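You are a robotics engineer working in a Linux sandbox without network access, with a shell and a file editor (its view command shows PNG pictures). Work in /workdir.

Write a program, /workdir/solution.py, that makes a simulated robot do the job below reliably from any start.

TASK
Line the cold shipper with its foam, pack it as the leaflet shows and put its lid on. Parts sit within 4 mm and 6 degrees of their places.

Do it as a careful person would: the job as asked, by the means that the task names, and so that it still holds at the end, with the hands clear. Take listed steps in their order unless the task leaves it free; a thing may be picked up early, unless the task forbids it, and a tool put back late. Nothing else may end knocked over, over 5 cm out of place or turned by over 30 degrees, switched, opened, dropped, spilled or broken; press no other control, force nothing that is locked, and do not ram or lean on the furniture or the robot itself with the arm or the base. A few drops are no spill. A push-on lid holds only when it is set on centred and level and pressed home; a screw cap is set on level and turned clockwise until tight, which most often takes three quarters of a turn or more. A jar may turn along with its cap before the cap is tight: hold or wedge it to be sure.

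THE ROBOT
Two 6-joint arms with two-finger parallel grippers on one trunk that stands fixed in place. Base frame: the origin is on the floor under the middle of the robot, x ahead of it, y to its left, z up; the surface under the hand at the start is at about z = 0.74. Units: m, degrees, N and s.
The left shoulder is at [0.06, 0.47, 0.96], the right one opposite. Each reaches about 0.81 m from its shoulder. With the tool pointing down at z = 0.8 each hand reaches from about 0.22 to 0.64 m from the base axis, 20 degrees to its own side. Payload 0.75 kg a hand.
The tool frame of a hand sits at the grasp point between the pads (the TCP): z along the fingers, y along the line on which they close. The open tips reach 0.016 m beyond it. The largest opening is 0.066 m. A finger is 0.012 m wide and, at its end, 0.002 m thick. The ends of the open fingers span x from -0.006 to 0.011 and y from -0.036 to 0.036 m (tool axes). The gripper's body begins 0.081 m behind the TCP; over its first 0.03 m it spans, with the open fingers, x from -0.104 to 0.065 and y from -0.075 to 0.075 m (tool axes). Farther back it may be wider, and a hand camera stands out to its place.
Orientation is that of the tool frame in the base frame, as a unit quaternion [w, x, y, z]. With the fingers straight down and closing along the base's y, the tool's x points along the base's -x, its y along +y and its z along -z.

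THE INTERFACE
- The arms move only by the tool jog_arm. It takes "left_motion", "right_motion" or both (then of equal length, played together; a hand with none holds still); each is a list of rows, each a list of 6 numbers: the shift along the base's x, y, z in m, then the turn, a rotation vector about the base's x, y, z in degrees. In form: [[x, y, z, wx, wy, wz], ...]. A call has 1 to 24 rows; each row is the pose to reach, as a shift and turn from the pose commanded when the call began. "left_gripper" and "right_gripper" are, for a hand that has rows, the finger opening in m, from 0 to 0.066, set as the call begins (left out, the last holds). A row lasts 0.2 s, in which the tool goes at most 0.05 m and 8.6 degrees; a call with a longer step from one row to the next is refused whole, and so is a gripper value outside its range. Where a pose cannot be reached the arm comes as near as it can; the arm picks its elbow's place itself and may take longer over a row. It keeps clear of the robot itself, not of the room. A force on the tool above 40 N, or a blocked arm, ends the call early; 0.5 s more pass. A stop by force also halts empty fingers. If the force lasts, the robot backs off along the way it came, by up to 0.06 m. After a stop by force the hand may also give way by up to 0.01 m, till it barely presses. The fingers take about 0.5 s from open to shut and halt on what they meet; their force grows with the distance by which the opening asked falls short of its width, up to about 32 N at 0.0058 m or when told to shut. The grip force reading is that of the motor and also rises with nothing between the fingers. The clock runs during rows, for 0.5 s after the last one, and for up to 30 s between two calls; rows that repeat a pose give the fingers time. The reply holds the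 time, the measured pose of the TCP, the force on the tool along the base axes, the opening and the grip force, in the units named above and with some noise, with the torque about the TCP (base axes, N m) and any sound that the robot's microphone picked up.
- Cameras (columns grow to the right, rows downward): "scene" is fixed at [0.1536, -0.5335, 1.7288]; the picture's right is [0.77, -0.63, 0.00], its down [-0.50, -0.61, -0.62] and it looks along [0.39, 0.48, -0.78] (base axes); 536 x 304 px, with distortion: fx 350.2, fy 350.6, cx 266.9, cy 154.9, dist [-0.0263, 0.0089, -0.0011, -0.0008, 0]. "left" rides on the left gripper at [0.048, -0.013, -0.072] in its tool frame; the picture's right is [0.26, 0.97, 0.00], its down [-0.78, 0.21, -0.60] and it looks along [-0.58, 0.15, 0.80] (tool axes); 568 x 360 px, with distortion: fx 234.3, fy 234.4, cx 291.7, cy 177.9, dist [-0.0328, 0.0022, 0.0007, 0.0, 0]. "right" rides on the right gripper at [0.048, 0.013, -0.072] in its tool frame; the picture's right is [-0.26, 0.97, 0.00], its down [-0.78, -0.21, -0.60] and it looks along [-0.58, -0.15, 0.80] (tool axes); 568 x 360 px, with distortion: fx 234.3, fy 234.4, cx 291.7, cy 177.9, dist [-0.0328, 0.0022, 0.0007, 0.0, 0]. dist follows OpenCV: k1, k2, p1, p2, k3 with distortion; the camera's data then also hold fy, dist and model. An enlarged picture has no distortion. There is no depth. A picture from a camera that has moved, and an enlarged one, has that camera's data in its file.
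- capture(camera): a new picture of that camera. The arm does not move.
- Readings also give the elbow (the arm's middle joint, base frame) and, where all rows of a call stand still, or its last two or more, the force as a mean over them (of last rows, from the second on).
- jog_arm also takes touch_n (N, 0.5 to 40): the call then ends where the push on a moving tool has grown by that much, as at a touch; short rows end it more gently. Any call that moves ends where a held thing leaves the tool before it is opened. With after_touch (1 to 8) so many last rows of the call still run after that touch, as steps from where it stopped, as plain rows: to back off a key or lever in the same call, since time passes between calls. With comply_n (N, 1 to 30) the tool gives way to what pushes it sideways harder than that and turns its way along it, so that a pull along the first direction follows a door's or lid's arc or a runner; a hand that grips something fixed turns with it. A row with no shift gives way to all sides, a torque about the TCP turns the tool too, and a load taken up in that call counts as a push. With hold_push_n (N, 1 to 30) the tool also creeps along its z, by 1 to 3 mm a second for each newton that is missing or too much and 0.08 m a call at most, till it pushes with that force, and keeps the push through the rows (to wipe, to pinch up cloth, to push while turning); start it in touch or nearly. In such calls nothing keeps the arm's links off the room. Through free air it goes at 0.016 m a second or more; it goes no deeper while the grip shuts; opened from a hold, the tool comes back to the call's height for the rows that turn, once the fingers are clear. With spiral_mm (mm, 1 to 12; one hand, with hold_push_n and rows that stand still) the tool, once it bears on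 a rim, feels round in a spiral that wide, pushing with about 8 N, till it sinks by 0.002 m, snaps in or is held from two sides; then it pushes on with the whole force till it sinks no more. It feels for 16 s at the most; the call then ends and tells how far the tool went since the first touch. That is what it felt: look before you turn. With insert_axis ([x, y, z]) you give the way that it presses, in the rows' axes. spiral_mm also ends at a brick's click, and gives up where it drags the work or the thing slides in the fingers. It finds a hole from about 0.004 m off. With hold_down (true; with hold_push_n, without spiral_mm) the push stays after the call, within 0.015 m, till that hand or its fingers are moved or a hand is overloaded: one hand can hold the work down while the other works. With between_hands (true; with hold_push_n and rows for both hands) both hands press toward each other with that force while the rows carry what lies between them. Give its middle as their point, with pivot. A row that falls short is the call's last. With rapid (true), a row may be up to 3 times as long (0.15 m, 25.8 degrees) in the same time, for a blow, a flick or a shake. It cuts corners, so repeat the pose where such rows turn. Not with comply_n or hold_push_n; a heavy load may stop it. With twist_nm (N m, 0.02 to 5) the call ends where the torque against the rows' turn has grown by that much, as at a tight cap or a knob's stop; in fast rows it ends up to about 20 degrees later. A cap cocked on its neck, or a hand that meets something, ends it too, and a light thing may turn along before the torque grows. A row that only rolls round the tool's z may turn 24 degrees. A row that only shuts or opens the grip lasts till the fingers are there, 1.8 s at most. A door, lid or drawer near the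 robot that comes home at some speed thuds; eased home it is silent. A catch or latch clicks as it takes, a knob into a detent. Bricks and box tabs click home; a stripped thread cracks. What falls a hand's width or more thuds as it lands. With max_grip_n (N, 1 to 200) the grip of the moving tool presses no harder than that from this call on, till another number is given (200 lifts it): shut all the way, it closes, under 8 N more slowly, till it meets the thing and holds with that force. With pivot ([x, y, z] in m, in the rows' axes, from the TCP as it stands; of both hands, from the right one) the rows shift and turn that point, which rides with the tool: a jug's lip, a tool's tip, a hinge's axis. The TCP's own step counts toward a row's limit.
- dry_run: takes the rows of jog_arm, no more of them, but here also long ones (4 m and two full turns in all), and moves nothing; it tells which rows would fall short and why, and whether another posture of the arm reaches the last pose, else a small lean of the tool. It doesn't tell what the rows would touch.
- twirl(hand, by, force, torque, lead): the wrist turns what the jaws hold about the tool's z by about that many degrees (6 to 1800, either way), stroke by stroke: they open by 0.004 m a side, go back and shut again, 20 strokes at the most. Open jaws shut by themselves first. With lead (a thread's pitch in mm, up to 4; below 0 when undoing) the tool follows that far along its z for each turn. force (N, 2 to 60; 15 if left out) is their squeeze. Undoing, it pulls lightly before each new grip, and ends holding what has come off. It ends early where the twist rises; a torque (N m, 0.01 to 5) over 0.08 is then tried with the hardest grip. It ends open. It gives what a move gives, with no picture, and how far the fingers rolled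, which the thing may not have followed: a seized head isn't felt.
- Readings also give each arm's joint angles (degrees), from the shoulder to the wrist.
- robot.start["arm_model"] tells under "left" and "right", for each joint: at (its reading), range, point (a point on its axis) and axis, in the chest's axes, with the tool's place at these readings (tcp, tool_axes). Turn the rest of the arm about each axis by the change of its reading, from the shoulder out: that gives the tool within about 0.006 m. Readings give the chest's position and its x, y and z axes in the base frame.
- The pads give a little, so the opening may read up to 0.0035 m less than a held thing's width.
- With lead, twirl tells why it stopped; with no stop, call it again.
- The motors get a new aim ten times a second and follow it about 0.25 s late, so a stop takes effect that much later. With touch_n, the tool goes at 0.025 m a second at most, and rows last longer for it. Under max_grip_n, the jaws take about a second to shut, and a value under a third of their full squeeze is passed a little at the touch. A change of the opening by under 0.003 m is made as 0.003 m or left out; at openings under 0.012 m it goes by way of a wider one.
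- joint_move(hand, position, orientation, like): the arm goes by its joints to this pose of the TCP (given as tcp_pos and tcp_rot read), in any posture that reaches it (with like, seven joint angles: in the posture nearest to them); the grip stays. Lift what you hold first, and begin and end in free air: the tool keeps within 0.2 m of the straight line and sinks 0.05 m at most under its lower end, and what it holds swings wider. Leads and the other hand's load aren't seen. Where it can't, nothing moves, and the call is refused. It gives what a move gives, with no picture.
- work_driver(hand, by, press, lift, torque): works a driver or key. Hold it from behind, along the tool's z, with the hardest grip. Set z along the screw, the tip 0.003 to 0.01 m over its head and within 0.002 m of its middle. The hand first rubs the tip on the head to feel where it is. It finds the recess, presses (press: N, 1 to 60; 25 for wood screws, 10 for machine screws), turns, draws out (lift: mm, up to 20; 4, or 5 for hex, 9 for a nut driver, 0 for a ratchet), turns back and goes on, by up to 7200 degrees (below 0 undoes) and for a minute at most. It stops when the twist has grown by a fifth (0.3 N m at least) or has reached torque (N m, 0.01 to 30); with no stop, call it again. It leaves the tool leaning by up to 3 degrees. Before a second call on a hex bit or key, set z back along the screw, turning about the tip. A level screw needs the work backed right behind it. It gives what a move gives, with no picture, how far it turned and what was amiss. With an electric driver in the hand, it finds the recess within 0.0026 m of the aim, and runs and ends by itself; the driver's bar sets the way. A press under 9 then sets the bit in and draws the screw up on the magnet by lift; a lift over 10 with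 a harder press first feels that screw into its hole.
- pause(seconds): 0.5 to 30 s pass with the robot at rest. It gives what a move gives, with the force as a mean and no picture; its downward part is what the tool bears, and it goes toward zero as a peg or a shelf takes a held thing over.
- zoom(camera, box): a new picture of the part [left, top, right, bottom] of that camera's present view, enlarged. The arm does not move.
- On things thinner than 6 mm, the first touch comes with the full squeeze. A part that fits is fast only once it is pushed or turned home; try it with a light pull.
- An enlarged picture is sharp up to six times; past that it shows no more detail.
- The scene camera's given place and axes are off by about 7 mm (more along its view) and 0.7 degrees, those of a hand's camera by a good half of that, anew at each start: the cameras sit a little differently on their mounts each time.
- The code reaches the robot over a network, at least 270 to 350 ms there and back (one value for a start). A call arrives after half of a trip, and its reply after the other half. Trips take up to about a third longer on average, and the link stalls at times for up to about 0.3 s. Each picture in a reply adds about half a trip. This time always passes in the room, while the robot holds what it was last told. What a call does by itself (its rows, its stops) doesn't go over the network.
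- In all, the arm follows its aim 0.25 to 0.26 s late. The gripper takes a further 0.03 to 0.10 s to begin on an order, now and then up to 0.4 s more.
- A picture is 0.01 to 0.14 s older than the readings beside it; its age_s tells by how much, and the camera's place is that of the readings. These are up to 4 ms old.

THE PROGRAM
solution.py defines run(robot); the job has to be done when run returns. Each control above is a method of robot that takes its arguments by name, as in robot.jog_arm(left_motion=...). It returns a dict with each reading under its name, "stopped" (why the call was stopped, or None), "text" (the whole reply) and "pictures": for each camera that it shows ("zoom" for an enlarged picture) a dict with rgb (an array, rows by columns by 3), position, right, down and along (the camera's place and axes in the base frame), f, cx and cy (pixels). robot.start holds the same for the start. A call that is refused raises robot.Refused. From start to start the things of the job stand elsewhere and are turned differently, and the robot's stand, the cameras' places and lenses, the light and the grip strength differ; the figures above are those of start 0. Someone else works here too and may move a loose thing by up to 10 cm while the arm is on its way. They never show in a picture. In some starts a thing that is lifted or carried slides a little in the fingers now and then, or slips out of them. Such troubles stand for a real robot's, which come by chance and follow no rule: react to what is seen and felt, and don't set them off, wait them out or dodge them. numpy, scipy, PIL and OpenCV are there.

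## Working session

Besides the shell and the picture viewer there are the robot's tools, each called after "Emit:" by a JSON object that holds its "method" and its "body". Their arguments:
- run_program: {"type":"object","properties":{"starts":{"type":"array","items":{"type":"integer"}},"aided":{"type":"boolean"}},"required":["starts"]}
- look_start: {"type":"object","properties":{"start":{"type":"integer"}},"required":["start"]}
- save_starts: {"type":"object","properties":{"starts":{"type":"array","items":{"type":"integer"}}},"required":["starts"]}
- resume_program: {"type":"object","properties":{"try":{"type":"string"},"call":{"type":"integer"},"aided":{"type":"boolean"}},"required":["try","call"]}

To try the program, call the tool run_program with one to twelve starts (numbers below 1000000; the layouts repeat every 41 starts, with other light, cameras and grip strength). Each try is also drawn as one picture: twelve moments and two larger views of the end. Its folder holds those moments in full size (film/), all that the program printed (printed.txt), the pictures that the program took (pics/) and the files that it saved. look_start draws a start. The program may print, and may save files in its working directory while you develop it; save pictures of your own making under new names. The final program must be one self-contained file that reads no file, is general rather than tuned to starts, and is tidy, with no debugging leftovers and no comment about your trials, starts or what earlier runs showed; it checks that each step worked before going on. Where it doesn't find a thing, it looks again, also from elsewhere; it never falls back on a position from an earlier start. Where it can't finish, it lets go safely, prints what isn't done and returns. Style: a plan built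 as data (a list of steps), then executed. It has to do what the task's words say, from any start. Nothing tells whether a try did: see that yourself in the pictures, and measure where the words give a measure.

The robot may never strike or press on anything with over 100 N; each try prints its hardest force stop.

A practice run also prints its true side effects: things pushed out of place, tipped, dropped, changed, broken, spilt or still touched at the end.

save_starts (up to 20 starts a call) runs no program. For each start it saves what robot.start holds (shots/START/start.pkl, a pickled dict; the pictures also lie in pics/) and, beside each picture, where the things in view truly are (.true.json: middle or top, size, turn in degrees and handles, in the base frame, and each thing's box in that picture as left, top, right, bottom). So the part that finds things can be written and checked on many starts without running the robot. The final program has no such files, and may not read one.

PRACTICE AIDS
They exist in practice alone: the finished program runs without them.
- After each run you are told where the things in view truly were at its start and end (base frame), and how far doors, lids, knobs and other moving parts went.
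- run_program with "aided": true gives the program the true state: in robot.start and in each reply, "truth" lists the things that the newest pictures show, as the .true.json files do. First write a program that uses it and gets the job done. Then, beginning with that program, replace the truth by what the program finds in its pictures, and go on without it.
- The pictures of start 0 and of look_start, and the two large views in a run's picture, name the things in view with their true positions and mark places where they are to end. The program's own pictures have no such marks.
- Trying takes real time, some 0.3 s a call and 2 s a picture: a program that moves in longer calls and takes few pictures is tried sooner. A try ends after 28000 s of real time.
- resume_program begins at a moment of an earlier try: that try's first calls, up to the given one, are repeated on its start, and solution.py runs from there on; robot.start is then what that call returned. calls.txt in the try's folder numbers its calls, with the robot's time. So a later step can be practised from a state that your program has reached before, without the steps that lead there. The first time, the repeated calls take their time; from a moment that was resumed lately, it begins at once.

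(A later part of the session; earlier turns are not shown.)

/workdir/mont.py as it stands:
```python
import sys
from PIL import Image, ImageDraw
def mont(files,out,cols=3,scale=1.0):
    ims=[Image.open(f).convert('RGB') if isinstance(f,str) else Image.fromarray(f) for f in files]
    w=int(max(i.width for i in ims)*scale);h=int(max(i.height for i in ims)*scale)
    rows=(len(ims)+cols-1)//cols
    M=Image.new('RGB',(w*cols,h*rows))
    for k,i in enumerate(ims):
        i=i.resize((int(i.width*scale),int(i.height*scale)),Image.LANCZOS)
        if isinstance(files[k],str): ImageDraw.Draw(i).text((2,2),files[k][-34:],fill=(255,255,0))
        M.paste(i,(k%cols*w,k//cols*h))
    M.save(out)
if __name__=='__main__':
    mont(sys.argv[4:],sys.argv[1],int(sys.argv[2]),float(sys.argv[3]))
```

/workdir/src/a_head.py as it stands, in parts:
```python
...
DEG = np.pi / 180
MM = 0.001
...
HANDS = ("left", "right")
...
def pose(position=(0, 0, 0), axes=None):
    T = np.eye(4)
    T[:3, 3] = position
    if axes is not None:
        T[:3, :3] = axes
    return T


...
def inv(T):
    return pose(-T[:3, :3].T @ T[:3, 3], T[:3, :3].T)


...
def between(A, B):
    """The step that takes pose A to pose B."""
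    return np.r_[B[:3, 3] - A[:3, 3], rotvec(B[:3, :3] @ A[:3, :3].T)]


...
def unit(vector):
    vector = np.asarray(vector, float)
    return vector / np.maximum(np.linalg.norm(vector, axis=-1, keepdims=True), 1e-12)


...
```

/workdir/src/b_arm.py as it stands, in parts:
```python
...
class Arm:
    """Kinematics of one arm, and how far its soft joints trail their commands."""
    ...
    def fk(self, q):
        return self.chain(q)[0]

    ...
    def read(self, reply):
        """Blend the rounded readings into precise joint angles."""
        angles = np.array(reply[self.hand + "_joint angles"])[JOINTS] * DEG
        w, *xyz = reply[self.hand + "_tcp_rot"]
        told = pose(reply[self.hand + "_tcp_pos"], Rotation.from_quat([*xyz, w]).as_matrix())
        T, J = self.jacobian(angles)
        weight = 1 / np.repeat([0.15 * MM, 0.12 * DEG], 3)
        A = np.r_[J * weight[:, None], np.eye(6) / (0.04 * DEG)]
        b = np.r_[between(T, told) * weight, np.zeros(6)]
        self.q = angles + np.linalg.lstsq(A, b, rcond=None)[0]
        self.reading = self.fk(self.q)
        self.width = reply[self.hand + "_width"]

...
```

Emit:
{"method": "run_program", "body": {"starts": [0,1,5,9,18], "aided": true}}

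```text
start 0: the program ran to its end; ended at 215 s after 113 calls; force stops 0; side effects: none; picture: runs/009_start0/film.png
truly, at the start (base frame, m): cold shipper middle [0.44, 0.048, 0.781], turned -7.0 degrees; foam floor pad middle [0.391, 0.381, 0.784], turned -84.0 degrees; long foam panel middle [0.64, 0.38, 0.788], turned -90.0 degrees; short foam panel middle [0.53, 0.444, 0.788], turned -90.0 degrees; ice brick middle [0.509, -0.118, 0.784], turned -85.0 degrees; frozen pesto jar middle [0.499, -0.294, 0.781], turned 72.0 degrees; long foam panel middle [0.585, 0.38, 0.788], turned -90.0 degrees; short foam panel middle [0.53, 0.316, 0.788], turned -90.0 degrees; ice brick middle [0.4, -0.111, 0.784], turned -76.0 degrees; frozen pesto jar middle [0.323, -0.246, 0.781], turned -32.0 degrees; shipper lid middle [0.744, -0.284, 0.768], turned -98.0 degrees; frozen sausage stromboli middle [0.525, -0.458, 0.756], turned -87.0 degrees
truly, at the end (base frame, m): cold shipper middle [0.44, 0.048, 0.781], turned -7.0 degrees; foam floor pad middle [0.391, 0.381, 0.784], turned -84.0 degrees; long foam panel middle [0.64, 0.38, 0.788], turned -90.0 degrees; short foam panel middle [0.53, 0.444, 0.788], turned -90.0 degrees; ice brick middle [0.509, -0.118, 0.784], turned -85.0 degrees; frozen pesto jar middle [0.499, -0.294, 0.781], turned 72.0 degrees; long foam panel middle [0.585, 0.38, 0.788], turned -90.0 degrees; short foam panel middle [0.53, 0.316, 0.788], turned -90.0 degrees; ice brick middle [0.4, -0.111, 0.784], turned -76.0 degrees; frozen pesto jar middle [0.323, -0.246, 0.781], turned -32.0 degrees; shipper lid middle [0.744, -0.284, 0.768], turned -98.0 degrees; frozen sausage stromboli middle [0.525, -0.458, 0.756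], turned -87.0 degrees; cold shipper leaflet middle [0.789, 0.192, 0.873], turned -92.0 degrees
truly, parts that move: brown pizza box left lid wing turns from 90 (shut) to 0 (open) degrees: 0 at the start, 0 to 0 on the way, 0 at the end; brown pizza box lid turns from 90 (shut) to 0 (open) degrees: -0 at the start, -0 to -0 on the way, -0 at the end; brown pizza box back wall turns from 90 (shut) to 0 (open) degrees: -0 at the start, -0 to -0 on the way, -0 at the end; brown pizza box lid flap turns from 90 (shut) to 0 (open) degrees: 0 at the start, 0 to 0 on the way, 0 at the end

start 1: the program ran to its end; ended at 250 s after 119 calls; force stops 0; side effects: none; picture: runs/009_start1/film.png
truly, at the start (base frame, m): cold shipper middle [0.416, 0.098, 0.781], turned 56.0 degrees; foam floor pad middle [0.354, 0.376, 0.784], turned -95.0 degrees; long foam panel middle [0.59, 0.38, 0.788], turned -90.0 degrees; short foam panel middle [0.48, 0.444, 0.788], turned -90.0 degrees; ice brick middle [0.492, -0.088, 0.784], turned -119.0 degrees; frozen pesto jar middle [0.611, -0.024, 0.781], turned -63.0 degrees; long foam panel middle [0.535, 0.38, 0.788], turned -90.0 degrees; short foam panel middle [0.48, 0.316, 0.788], turned -90.0 degrees; ice brick middle [0.384, -0.104, 0.784], turned -90.0 degrees; frozen pesto jar middle [0.296, -0.229, 0.781], turned 20.0 degrees; shipper lid middle [0.618, -0.291, 0.768], turned 27.0 degrees
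truly, at the end (base frame, m): cold shipper middle [0.416, 0.098, 0.781], turned 56.0 degrees; foam floor pad middle [0.354, 0.376, 0.784], turned -95.0 degrees; long foam panel middle [0.59, 0.38, 0.788], turned -90.0 degrees; short foam panel middle [0.48, 0.444, 0.788], turned -90.0 degrees; ice brick middle [0.492, -0.088, 0.784], turned -119.0 degrees; frozen pesto jar middle [0.611, -0.024, 0.781], turned -63.0 degrees; long foam panel middle [0.535, 0.38, 0.788], turned -90.0 degrees; short foam panel middle [0.48, 0.316, 0.788], turned -90.0 degrees; ice brick middle [0.384, -0.104, 0.784], turned -90.0 degrees; frozen pesto jar middle [0.296, -0.229, 0.781], turned 20.0 degrees; shipper lid middle [0.618, -0.291, 0.768], turned 27.0 degrees; frozen sausage stromboli middle [0.475, -0.458, 0.756], turned -87.0 degrees; brown pizza box lid flap middle [0.43, -0.542, 0.741], turned to 0.0 degrees (shut 90.0, open 0.0)
truly, parts that move: brown pizza box left lid wing turns from 90 (shut) to 0 (open) degrees: 0 at the start, 0 to 0 on the way, 0 at the end; brown pizza box lid turns from 90 (shut) to 0 (open) degrees: -0 at the start, -0 to -0 on the way, -0 at the end; brown pizza box lid flap turns from 90 (shut) to 0 (open) degrees: 0 at the start, 0 to 0 on the way, 0 at the end; brown pizza box left back ear turns from 90 (shut) to 0 (open) degrees: 0 at the start, 0 to 0 on the way, 0 at the end; brown pizza box back wall turns from 90 (shut) to 0 (open) degrees: -0 at the start, -0 to -0 on the way, -0 at the end; brown pizza box right lid wing turns from 90 (shut) to 0 (open) degrees: 0 at the start, 0 to 0 on the way, 0 at the end

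start 5: the program ran to its end; ended at 224 s after 114 calls; force stops 0; side effects: none; picture: runs/009_start5/film.png
truly, at the start (base frame, m): cold shipper middle [0.538, 0.046, 0.781], turned 1.0 degrees; foam floor pad middle [0.445, 0.405, 0.784], turned -86.0 degrees; long foam panel middle [0.69, 0.38, 0.788], turned -90.0 degrees; short foam panel middle [0.58, 0.444, 0.788], turned -90.0 degrees; ice brick middle [0.432, -0.109, 0.784], turned -87.0 degrees; frozen pesto jar middle [0.494, -0.257, 0.781], turned -96.0 degrees; long foam panel middle [0.635, 0.38, 0.788], turned -90.0 degrees; short foam panel middle [0.58, 0.316, 0.788], turned -90.0 degrees; ice brick middle [0.462, -0.171, 0.784], turned -75.0 degrees; frozen pesto jar middle [0.405, -0.309, 0.781], turned 90.0 degrees; shipper lid middle [0.631, -0.243, 0.768], turned -93.0 degrees
truly, at the end (base frame, m): cold shipper middle [0.538, 0.046, 0.781], turned 1.0 degrees; foam floor pad middle [0.445, 0.405, 0.784], turned -86.0 degrees; long foam panel middle [0.69, 0.38, 0.788], turned -90.0 degrees; short foam panel middle [0.58, 0.444, 0.788], turned -90.0 degrees; ice brick middle [0.432, -0.109, 0.784], turned -87.0 degrees; frozen pesto jar middle [0.494, -0.257, 0.781], turned -96.0 degrees; long foam panel middle [0.635, 0.38, 0.788], turned -90.0 degrees; short foam panel middle [0.58, 0.316, 0.788], turned -90.0 degrees; ice brick middle [0.462, -0.171, 0.784], turned -75.0 degrees; frozen pesto jar middle [0.405, -0.309, 0.781], turned 90.0 degrees; shipper lid middle [0.631, -0.243, 0.768], turned -93.0 degrees; frozen sausage stromboli middle [0.575, -0.458, 0.756], turned -87.0 degrees; brown pizza box lid flap middle [0.53, -0.542, 0.741], turned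 to 0.0 degrees (shut 90.0, open 0.0); cold shipper leaflet middle [0.836, -0.028, 0.873], turned -90.0 degrees; brown pizza box lid middle [0.53, -0.663, 0.741], turned to -0.0 degrees (shut 90.0, open 0.0); brown pizza box left lid wing middle [0.414, -0.66, 0.741], turned to 0.0 degrees (shut 90.0, open 0.0)
truly, parts that move: brown pizza box left lid wing turns from 90 (shut) to 0 (open) degrees: 0 at the start, 0 to 0 on the way, 0 at the end; brown pizza box left back ear turns from 90 (shut) to 0 (open) degrees: 0 at the start, 0 to 0 on the way, 0 at the end; brown pizza box lid turns from 90 (shut) to 0 (open) degrees: -0 at the start, -0 to -0 on the way, -0 at the end; brown pizza box lid flap turns from 90 (shut) to 0 (open) degrees: 0 at the start, 0 to 0 on the way, 0 at the end; brown pizza box back wall turns from 90 (shut) to 0 (open) degrees: -0 at the start, -0 to -0 on the way, -0 at the end; brown pizza box left side turns from 90 (shut) to 0 (open) degrees: 0 at the start, 0 to 0 on the way, 0 at the end; brown pizza box right lid wing turns from 90 (shut) to 0 (open) degrees: 0 at the start, 0 to 0 on the way, 0 at the end

start 9: the program ran to its end; ended at 225 s after 111 calls; force stops 0; side effects: none; picture: runs/009_start9/film.png
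truly, at the start (base frame, m): cold shipper middle [0.433, 0.05, 0.781], turned 3.0 degrees; foam floor pad middle [0.352, 0.295, 0.784], turned -87.0 degrees; long foam panel middle [0.59, 0.28, 0.788], turned -90.0 degrees; short foam panel middle [0.48, 0.344, 0.788], turned -90.0 degrees; ice brick middle [0.354, -0.142, 0.784], turned -62.0 degrees; frozen pesto jar middle [0.502, -0.107, 0.781], turned -92.0 degrees; long foam panel middle [0.535, 0.28, 0.788], turned -90.0 degrees; short foam panel middle [0.48, 0.216, 0.788], turned -90.0 degrees; ice brick middle [0.477, -0.189, 0.784], turned -117.0 degrees; frozen pesto jar middle [0.291, -0.343, 0.781], turned 85.0 degrees; shipper lid middle [0.508, -0.364, 0.768], turned 172.0 degrees; cold shipper leaflet middle [0.789, 0.031, 0.873], turned -93.0 degrees
truly, at the end (base frame, m): cold shipper middle [0.433, 0.05, 0.781], turned 3.0 degrees; foam floor pad middle [0.352, 0.295, 0.784], turned -87.0 degrees; long foam panel middle [0.59, 0.28, 0.788], turned -90.0 degrees; short foam panel middle [0.48, 0.344, 0.788], turned -90.0 degrees; ice brick middle [0.354, -0.142, 0.784], turned -62.0 degrees; frozen pesto jar middle [0.502, -0.107, 0.781], turned -92.0 degrees; long foam panel middle [0.535, 0.28, 0.788], turned -90.0 degrees; short foam panel middle [0.48, 0.216, 0.788], turned -90.0 degrees; ice brick middle [0.477, -0.189, 0.784], turned -117.0 degrees; frozen pesto jar middle [0.291, -0.343, 0.781], turned 85.0 degrees; shipper lid middle [0.508, -0.364, 0.768], turned 172.0 degrees; frozen sausage stromboli middle [0.475, -0.558, 0.756], turned -87.0 degrees; brown pizza box lid flap middle [0.43, -0.642, 0.741], turned to 0.0 degrees (shut 90.0, open 0.0)
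truly, parts that move: brown pizza box left lid wing turns from 90 (shut) to 0 (open) degrees: 0 at the start, 0 to 0 on the way, 0 at the end; brown pizza box lid flap turns from 90 (shut) to 0 (open) degrees: 0 at the start, 0 to 0 on the way, 0 at the end; brown pizza box lid turns from 90 (shut) to 0 (open) degrees: -0 at the start, -0 to -0 on the way, -0 at the end; brown pizza box left back ear turns from 90 (shut) to 0 (open) degrees: 0 at the start, 0 to 0 on the way, 0 at the end; brown pizza box right lid wing turns from 90 (shut) to 0 (open) degrees: 0 at the start, 0 to 0 on the way, 0 at the end

start 18: the program ran to its end; ended at 247 s after 117 calls; force stops 0; side effects: none; picture: runs/009_start18/film.png
truly, at the start (base frame, m): cold shipper middle [0.422, 0.121, 0.781], turned -27.0 degrees; foam floor pad middle [0.348, 0.395, 0.784], turned -80.0 degrees; long foam panel middle [0.59, 0.38, 0.788], turned -90.0 degrees; short foam panel middle [0.48, 0.444, 0.788], turned -90.0 degrees; ice brick middle [0.421, -0.082, 0.784], turned -69.0 degrees; frozen pesto jar middle [0.355, -0.406, 0.781], turned -16.0 degrees; long foam panel middle [0.535, 0.38, 0.788], turned -90.0 degrees; short foam panel middle [0.48, 0.316, 0.788], turned -90.0 degrees; ice brick middle [0.326, -0.184, 0.784], turned -80.0 degrees; frozen pesto jar middle [0.335, -0.276, 0.781], turned 144.0 degrees; shipper lid middle [0.62, -0.248, 0.768], turned 157.0 degrees; cold shipper leaflet middle [0.804, 0.13, 0.873], turned -87.0 degrees
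truly, at the end (base frame, m): cold shipper middle [0.422, 0.121, 0.781], turned -27.0 degrees; foam floor pad middle [0.348, 0.395, 0.784], turned -80.0 degrees; long foam panel middle [0.59, 0.38, 0.788], turned -90.0 degrees; short foam panel middle [0.48, 0.444, 0.788], turned -90.0 degrees; ice brick middle [0.421, -0.082, 0.784], turned -69.0 degrees; frozen pesto jar middle [0.355, -0.406, 0.781], turned -16.0 degrees; long foam panel middle [0.535, 0.38, 0.788], turned -90.0 degrees; short foam panel middle [0.48, 0.316, 0.788], turned -90.0 degrees; ice brick middle [0.326, -0.184, 0.784], turned -80.0 degrees; frozen pesto jar middle [0.335, -0.276, 0.781], turned 144.0 degrees; shipper lid middle [0.62, -0.248, 0.768], turned 157.0 degrees; frozen sausage stromboli middle [0.475, -0.458, 0.756], turned -87.0 degrees
truly, parts that move: brown pizza box left lid wing turns from 90 (shut) to 0 (open) degrees: 0 at the start, 0 to 0 on the way, 0 at the end; brown pizza box lid turns from 90 (shut) to 0 (open) degrees: -0 at the start, -0 to -0 on the way, -0 at the end; brown pizza box lid flap turns from 90 (shut) to 0 (open) degrees: 0 at the start, 0 to 0 on the way, 0 at the end; brown pizza box left back ear turns from 90 (shut) to 0 (open) degrees: 0 at the start, 0 to 0 on the way, 0 at the end; brown pizza box back wall turns from 90 (shut) to 0 (open) degrees: -0 at the start, -0 to -0 on the way, -0 at the end
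```

```bash
cd /workdir
python3 - <<'E'
import pickle,numpy as np,cv2
from mont import mont
ims=[]
for s,ks in ((1,(1,2,3)),(9,(2,3,4)),(18,(1,2,3))):
    P,st=pickle.load(open(f'runs/009_start{s}/pics.pkl','rb'))
    ims+=[P[k]['rgb'] for k in ks]
mont(ims,'m.png',3,1)
E
```

```text
(no output)
```

View /workdir/m.png

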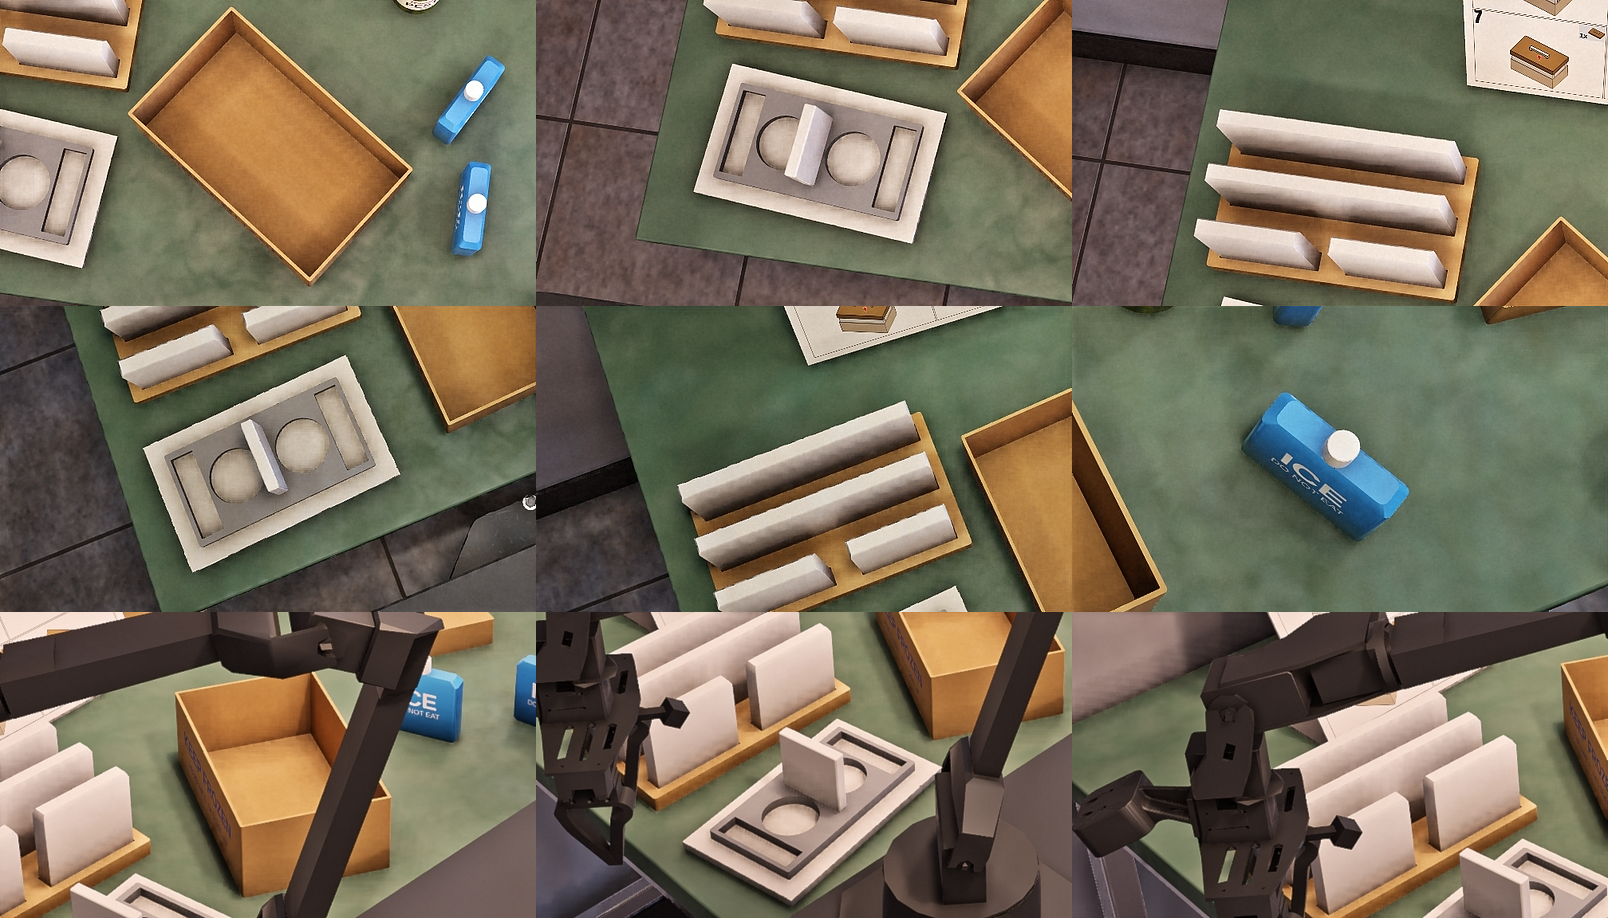

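```bash
cd /workdir && cat > src/c_shapes.py <<'E'

# ---------------------------------------------------------------- shapes

BENCH, CARD, FOAM, TRAY, ICE, CAP, PESTO, ROBOT, UNKNOWN = range(9)


def block(*rings, at=(0, 0), corner=0):
    """Corners of stacked rectangles, each (length, width, height above the foot) in mm."""
    arc = np.linspace(0, np.pi / 2, 4 if corner else 1)
    return MM * np.array([
        (at[0] + sx * (length / 2 - corner + corner * np.cos(a)),
         at[1] + sy * (width / 2 - corner + corner * np.sin(a)), z)
        for length, width, z in rings for sx in (-1, 1) for sy in (-1, 1) for a in arc])


def drum(*rings, at=(0, 0), sides=24):
    """Points on stacked circles, each (diameter, height above the foot) in mm."""
    return MM * np.array([
        (at[0] + diameter / 2 * np.cos(a), at[1] + diameter / 2 * np.sin(a), z)
        for diameter, z in rings for a in np.arange(sides) * 2 * np.pi / sides])


class Convex:
    """Planes and edges of the hull of some points."""

    def __init__(self, points):
        hull = ConvexHull(points)
        _, first = np.unique(np.round(hull.equations, 5) + 0.0, axis=0, return_index=True)
        self.planes = hull.equations[first]
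        normals, ends, faces = hull.equations[:, :3], [], []
        for i, neighbours in enumerate(hull.neighbors):
            for k, j in enumerate(neighbours):
                if i < j and normals[i] @ normals[j] < 0.9999:
                    ends.append(points[np.delete(hull.simplices[i], k)])
                    faces.append(normals[[i, j]])
        self.ends, self.faces = np.array(ends), np.array(faces)
        self.sharp = np.sum(self.faces[:, 0] * self.faces[:, 1], 1) < np.cos(36 * DEG)

    def cross(self, eye, rays):
        """Where rays enter and leave, and through which planes."""
        speed = rays @ self.planes[:, :3].T
        speed[np.abs(speed) < 1e-12] = 1e-12
        t = -(self.planes[:, :3] @ eye + self.planes[:, 3]) / speed
        entering, leaving = np.where(speed < 0, t, -np.inf), np.where(speed > 0, t, np.inf)
        return entering.max(1), leaving.min(1), entering.argmax(1), leaving.argmin(1)

    def edges(self, eye, hollow=False):
        facing = np.einsum("ijk,ik->ij", self.faces, eye - self.ends[:, 0]) > 0
        outline = facing[:, 0] != facing[:, 1]
        return self.ends[self.sharp if hollow else outline | self.sharp & facing[:, 0]]


class Solid:
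    """A convex piece of one material, less some convex hollows."""

    def __init__(self, material, points, hollows=(), exact=True):
        self.material, self.points, self.exact = material, points, exact
        self.body = Convex(points)
        self.hollows = [Convex(hollow) for hollow in hollows]
        self.centre = (points.min(0) + points.max(0)) / 2
        self.radius = np.linalg.norm(points - self.centre, axis=1).max()

    def hit(self, eye, rays):
        """The rays that meet this solid, their distances and the surface normals there."""
        to = self.centre - eye
        near = np.flatnonzero(to @ to - (unit(rays) @ to) ** 2 < self.radius ** 2)
        t, out, face, _ = self.body.cross(eye, rays[near])
        normal = self.body.planes[face, :3]
        for hollow in self.hollows:
            first, last, _, face = hollow.cross(eye, rays[near])
            inside = (first < t + 1e-7) & (last > t)
            t = np.where(inside, last, t)
            normal[inside] = -hollow.planes[face[inside], :3]
        met = (t > 0) & (t < out - 1e-7)
        return near[met], t[met], normal[met]

    def edges(self, eye):
        return np.concatenate([self.body.edges(eye), *(h.edges(eye, True) for h in self.hollows)])

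E
cat > dims.py <<'E'
D=dict(bl=237,bw=145,bh=82,wall=3,floor=3,
 pl=229,pw=137,pt=10,pc=2,tl=191,tw=99,th=18,pd=57,px=37,sw=24,sl=86,sx=80,dt=14,dl=80,dh=88,dc=2,
 ll=229,lt=18,lh=96,c=3,cz=4,shl=99,ct=3,czt=4,
 rl=255,rw=150,rh=15,rsl=233,rsw=22,rss=103,
 il=84,iw=22,ih=76,ic=4,icy=2,icz=6,ib=2,cd=18,ch=89,icr=4,
 jd=52,jb=3,jcd=54,jch=70,jh=82,
 Ll=239,Lw=147,Lh=28,hl=100,hw=16,hz=47,hh=56,hp=10,hx=42,hpw=14,
 fz=16,fx0=-6,fx1=6,fy=2,fX0=-15,fX1=20,fY=14,fy0=0)
def shapes(D):
    g=dict(D); globals().update({'_'+k:v for k,v in g.items()})
    def panel(L): return [Solid(FOAM,block((L-2*_c,_lt-2*_c,0),(L,_lt,_cz),(L,_lt,_lh-_czt),(L-2*_ct,_lt-2*_ct,_lh)))]
    def finger(s):
        tip=np.array([(x,s*y,z) for z,xs,ys in ((_fz,(_fx0,_fx1),(_fy0,_fy)),(-20,(_fX0,_fX1),(_fy0,_fY))) for x in xs for y in ys])*MM
        return [Solid(ROBOT,tip)]
    return dict(
    box=[Solid(CARD,block((_bl,_bw,0),(_bl,_bw,_bh)),[block((_bl-2*_wall,_bw-2*_wall,_floor),(_bl-2*_wall,_bw-2*_wall,_bh))])],
    pad=[Solid(FOAM,block((_pl-2*_pc,_pw-2*_pc,0),(_pl,_pw,_pc),(_pl,_pw,_pt))),
         Solid(TRAY,block((_tl,_tw,_pt),(_tl,_tw,_th)),[h for s in (-1,1) for h in (drum((_pd,_pt),(_pd,_th),at=(s*_px,0)),block((_sw,_sl,_pt),(_sw,_sl,_th),at=(s*_sx,0)))]),
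         Solid(FOAM,block((_dt,_dl,_th),(_dt,_dl,_dh-_dc),(_dt-2*_dc,_dl-2*_dc,_dh)))],
    long=panel(_ll),short=panel(_shl),
    rack=[Solid(CARD,block((_rl,_rw,0),(_rl,_rw,_rh)),[block((L,_rsw,0),(L,_rsw,_rh),at=at) for L,at in ((_rsl,(0,55)),(_rsl,(0,0)),(_rss,(64,-55)),(_rss,(-64,-55)))])],
    brick=[Solid(ICE,block((_il-2*_ib,_iw-2*_ib,0),(_il,_iw,3),(_il,_iw,_ih-_icz),(_il-2*_ic,_iw-2*_icy,_ih),corner=_icr)),Solid(FOAM,drum((_cd,_ih),(_cd,_ch),sides=16))],
    jar=[Solid(PESTO,drum((_jd-2*_jb,0),(_jd,4),(_jd,_jch))),Solid(CAP,drum((_jcd,_jch),(_jcd,_jh)))],
    lid=[Solid(CARD,block((_Ll,_Lw,0),(_Ll,_Lw,_Lh))),Solid(FOAM,block((_hl,_hw,_hz),(_hl,_hw,_hh-1.5),(_hl-3,_hw-3,_hh))),
         *[Solid(FOAM,block((_hp,_hpw,_Lh),(_hp,_hpw,_hz),at=(s*_hx,0))) for s in (-1,1)]],
    fingerp=finger(1),fingerm=finger(-1))
E
python3 - <<'E'
import pickle,numpy as np,cv2
from mont import mont
ims=[]
for cam in ('left','right'):
  for w in (0.066,0.04,0.015):
    A=[]
    for s in (0,):
        P,st=pickle.load(open(f'runs/009_start{s}/pics.pkl','rb'))
        A+=[p for p in P if p['cam']==cam and abs(p['width'][cam]-w)<0.003]
    im=np.clip((np.mean([p['rgb'] for p in A],0)/255)**0.6*255,0,255).astype(np.uint8)
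    p=A[0]; T=p['T'][cam]; C=np.c_[p['right'],p['down'],p['along']]
    print(cam,p['width'][cam],(T[:3,:3].T@(p['position']-T[:3,3])).round(4),(T[:3,:3].T@C).round(4).T.tolist(),p['cx'],p['cy'],p['dist'])
    for sg in (-1,1):
      for z in (16,0,-20,-40):
        for xx in (-6,6,20):
          for yy in (0,20):
            X=T[:3,:3]@np.array([xx/1e3,sg*(p['width'][cam]/2+yy/1e3),z/1e3])+T[:3,3]; d=C.T@(X-p['position']); d=d[:2]/d[2]; d*=1+p['dist'][0]*(d@d)+p['dist'][1]*(d@d)**2
            if yy==0 or xx==20: cv2.circle(im,(int(round(p['cx']+p['f']*d[0])),int(round(p['cy']+p['f']*d[1]))),2,{-6:(255,0,0),6:(0,255,0),20:(0,0,255) if yy==0 else (255,255,0)}[xx],-1)
    ims.append(im)
mont(ims,'m.png',3,1)
for s in (1,5,9):
    st=pickle.load(open(f'shots/{s}/start.pkl','rb')); print([(p['f'],p['fy'],p['cx'],p['cy'],p['dist'].tolist(),p['rgb'].shape,p['model']) for p in st['pictures'].values()])
E
```

```text
left 0.0659 [ 0.0491 -0.0139 -0.071 ] [[0.2566, 0.9665, -0.0011], [-0.7773, 0.2057, -0.5946], [-0.5745, 0.1534, 0.804]] 291.7 177.9 [-0.0328  0.0022  0.0007  0.      0.    ]
left 0.0399 [ 0.0489 -0.0134 -0.0709] [[0.2548, 0.967, -0.0012], [-0.7763, 0.2039, -0.5964], [-0.5765, 0.1529, 0.8026]] 291.7 177.9 [-0.0328  0.0022  0.0007  0.      0.    ]
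left 0.0149 [ 0.0487 -0.0135 -0.071 ] [[0.2563, 0.9666, -0.003], [-0.7757, 0.2039, -0.5973], [-0.5767, 0.1554, 0.8021]] 291.7 177.9 [-0.0328  0.0022  0.0007  0.      0.    ]
right 0.0659 [ 0.0483  0.0125 -0.0726] [[-0.2556, 0.9668, -0.0031], [-0.7745, -0.2066, -0.5978], [-0.5786, -0.1504, 0.8015]] 291.7 177.9 [-0.0328  0.0022  0.0007  0.      0.    ]
right 0.0399 [ 0.0485  0.0126 -0.0725] [[-0.256, 0.9667, -0.0021], [-0.7757, -0.2067, -0.5963], [-0.5769, -0.1509, 0.8029]] 291.7 177.9 [-0.0328  0.0022  0.0007  0.      0.    ]
right 0.0149 [ 0.0482  0.0123 -0.0728] [[-0.2549, 0.967, -0.0047], [-0.7762, -0.2074, -0.5954], [-0.5767, -0.1482, 0.8033]] 291.7 177.9 [-0.0328  0.0022  0.0007  0.      0.    ]
[(391.0, 391.5, 266.9, 154.9, [-0.0263, 0.0089, -0.0011, -0.0008, 0.0], (304, 536, 3), 'radial'), (234.3, 234.4, 291.7, 177.9, [-0.0328, 0.0022, 0.0007, 0.0, 0.0], (360, 568, 3), 'radial'), (234.3, 234.4, 291.7, 177.9, [-0.0328, 0.0022, 0.0007, 0.0, 0.0], (360, 568, 3), 'radial')]
[(307.4, 307.8, 266.9, 154.9, [-0.0263, 0.0089, -0.0011, -0.0008, 0.0], (304, 536, 3), 'radial'), (234.3, 234.4, 291.7, 177.9, [-0.0328, 0.0022, 0.0007, 0.0, 0.0], (360, 568, 3), 'radial'), (234.3, 234.4, 291.7, 177.9, [-0.0328, 0.0022, 0.0007, 0.0, 0.0], (360, 568, 3), 'radial')]
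[(387.7, 388.2, 266.9, 154.9, [-0.0263, 0.0089, -0.0011, -0.0008, 0.0], (304, 536, 3), 'radial'), (234.3, 234.4, 291.7, 177.9, [-0.0328, 0.0022, 0.0007, 0.0, 0.0], (360, 568, 3), 'radial'), (234.3, 234.4, 291.7, 177.9, [-0.0328, 0.0022, 0.0007, 0.0, 0.0], (360, 568, 3), 'radial')]
```

View /workdir/m.png

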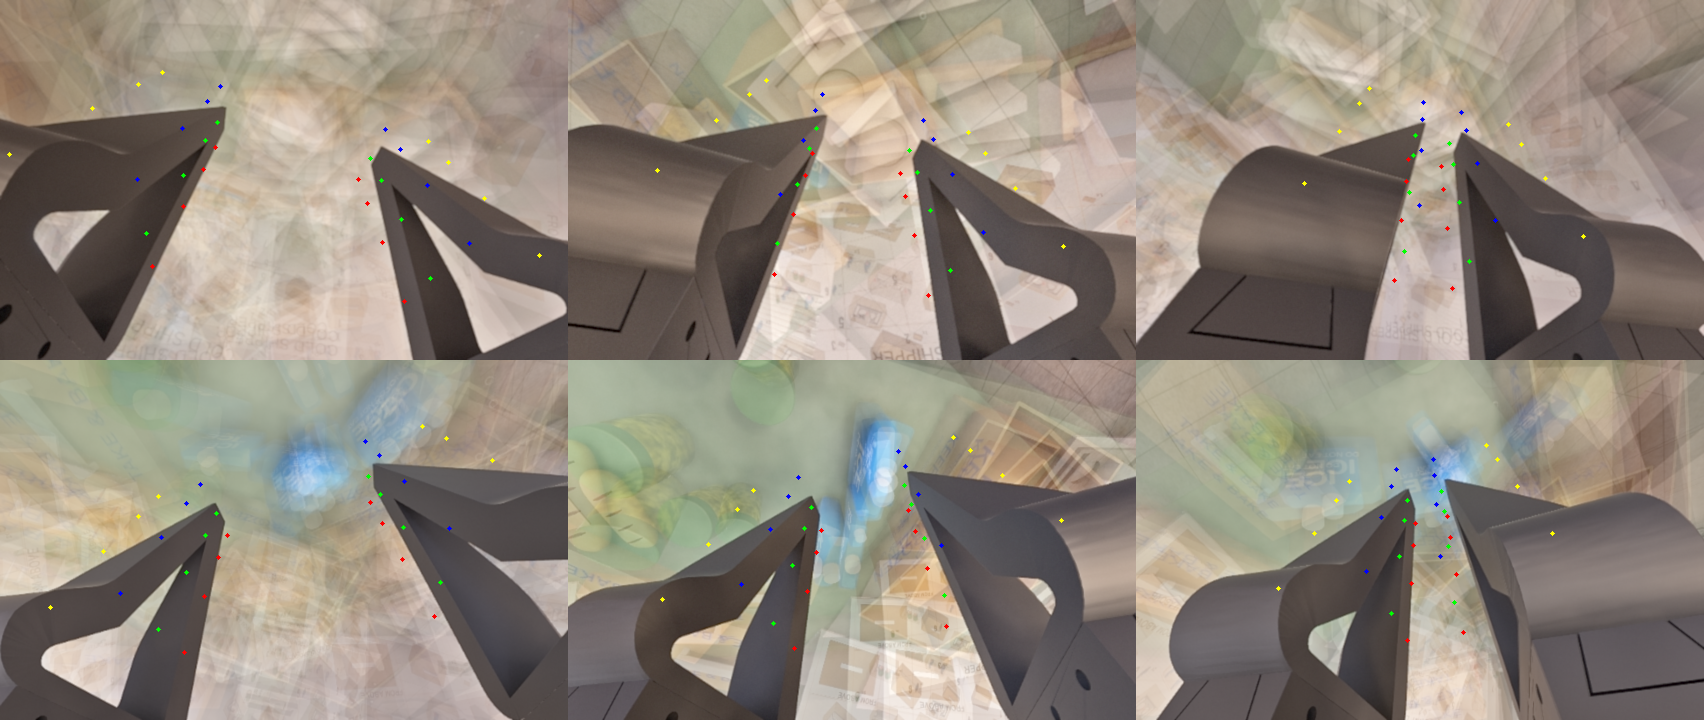

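```bash
cd /workdir && python3 - <<'E'
from explore import *
S=[pickle.load(open(f'shots/{s}/start.pkl','rb')) for s in range(30)]
U=np.repeat([MM,DEG],3)
for h in HANDS:
    a=Arm(h,S[0]); M=[];E=[];F=[];G=[]
    for st in S:
        b=Arm(h,st); p=st['pictures'][h]; C=pose(p['position'],Rotation.from_matrix(np.c_[p['right'],p['down'],p['along']]).as_matrix())
        w,*xyz=st[h+'_tcp_rot']; T=pose(st[h+'_tcp_pos'],Rotation.from_quat([*xyz,w]).as_matrix())
        M.append(between(np.eye(4),inv(T)@C)/U); G.append(between(np.eye(4),inv(b.home)@C)/U); E.append(between(a.fk(b.zero),b.home)/U); F.append(between(b.home,T)/U)
    for n,v in (('cam in raw',M),('cam in home',G),('fk',E),('home-raw',F)): print(h,n,np.mean(v,0).round(2),np.std(v,0).round(3))
for s in (0,1):
  P,st=pickle.load(open(f'runs/009_start{s}/pics.pkl','rb'))
  for h in HANDS:
    v=[between(np.eye(4),inv(p['T'][h])@pose(p['position'],Rotation.from_matrix(np.c_[p['right'],p['down'],p['along']]).as_matrix()))/U for p in P if p['cam']==h]
    print(h,np.mean(v,0).round(2),np.std(v,0).round(3))
E
```

```text
left cam in raw [ 48.98 -13.56 -70.92 -31.15 -23.97  72.42] [0.231 0.143 0.249 0.088 0.09  0.056]
left cam in home [ 48.99 -13.52 -70.94 -31.15 -23.96  72.43] [0.22  0.12  0.203 0.061 0.077 0.046]
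left fk [ 0.01  0.04  0.01 -0.    0.    0.01] [0.041 0.032 0.039 0.004 0.004 0.004]
left home-raw [-0.03  0.05  0.01  0.01  0.01 -0.  ] [0.118 0.088 0.114 0.042 0.044 0.043]
right cam in raw [ 48.41  12.59 -72.61 -25.66 -33.34 100.8 ] [0.3   0.182 0.397 0.088 0.091 0.066]
right cam in home [ 48.42  12.63 -72.63 -25.67 -33.35 100.78] [0.301 0.126 0.337 0.064 0.08  0.046]
right fk [-0.04 -0.01 -0.01  0.   -0.    0.01] [0.037 0.039 0.042 0.005 0.004 0.004]
right home-raw [ 0.    0.05  0.03 -0.   -0.01  0.02] [0.126 0.112 0.122 0.049 0.041 0.044]
left [ 48.95 -13.53 -70.92 -31.1  -23.83  72.43] [0.179 0.176 0.187 0.102 0.079 0.057]
right [ 48.5   12.56 -72.73 -25.8  -33.29 100.81] [0.168 0.128 0.276 0.092 0.147 0.051]
left [ 48.91 -13.58 -70.9  -31.16 -23.96  72.49] [0.191 0.179 0.166 0.065 0.048 0.045]
right [ 48.58  12.68 -72.62 -25.69 -33.37 100.84] [0.221 0.312 0.23  0.124 0.055 0.096]
```

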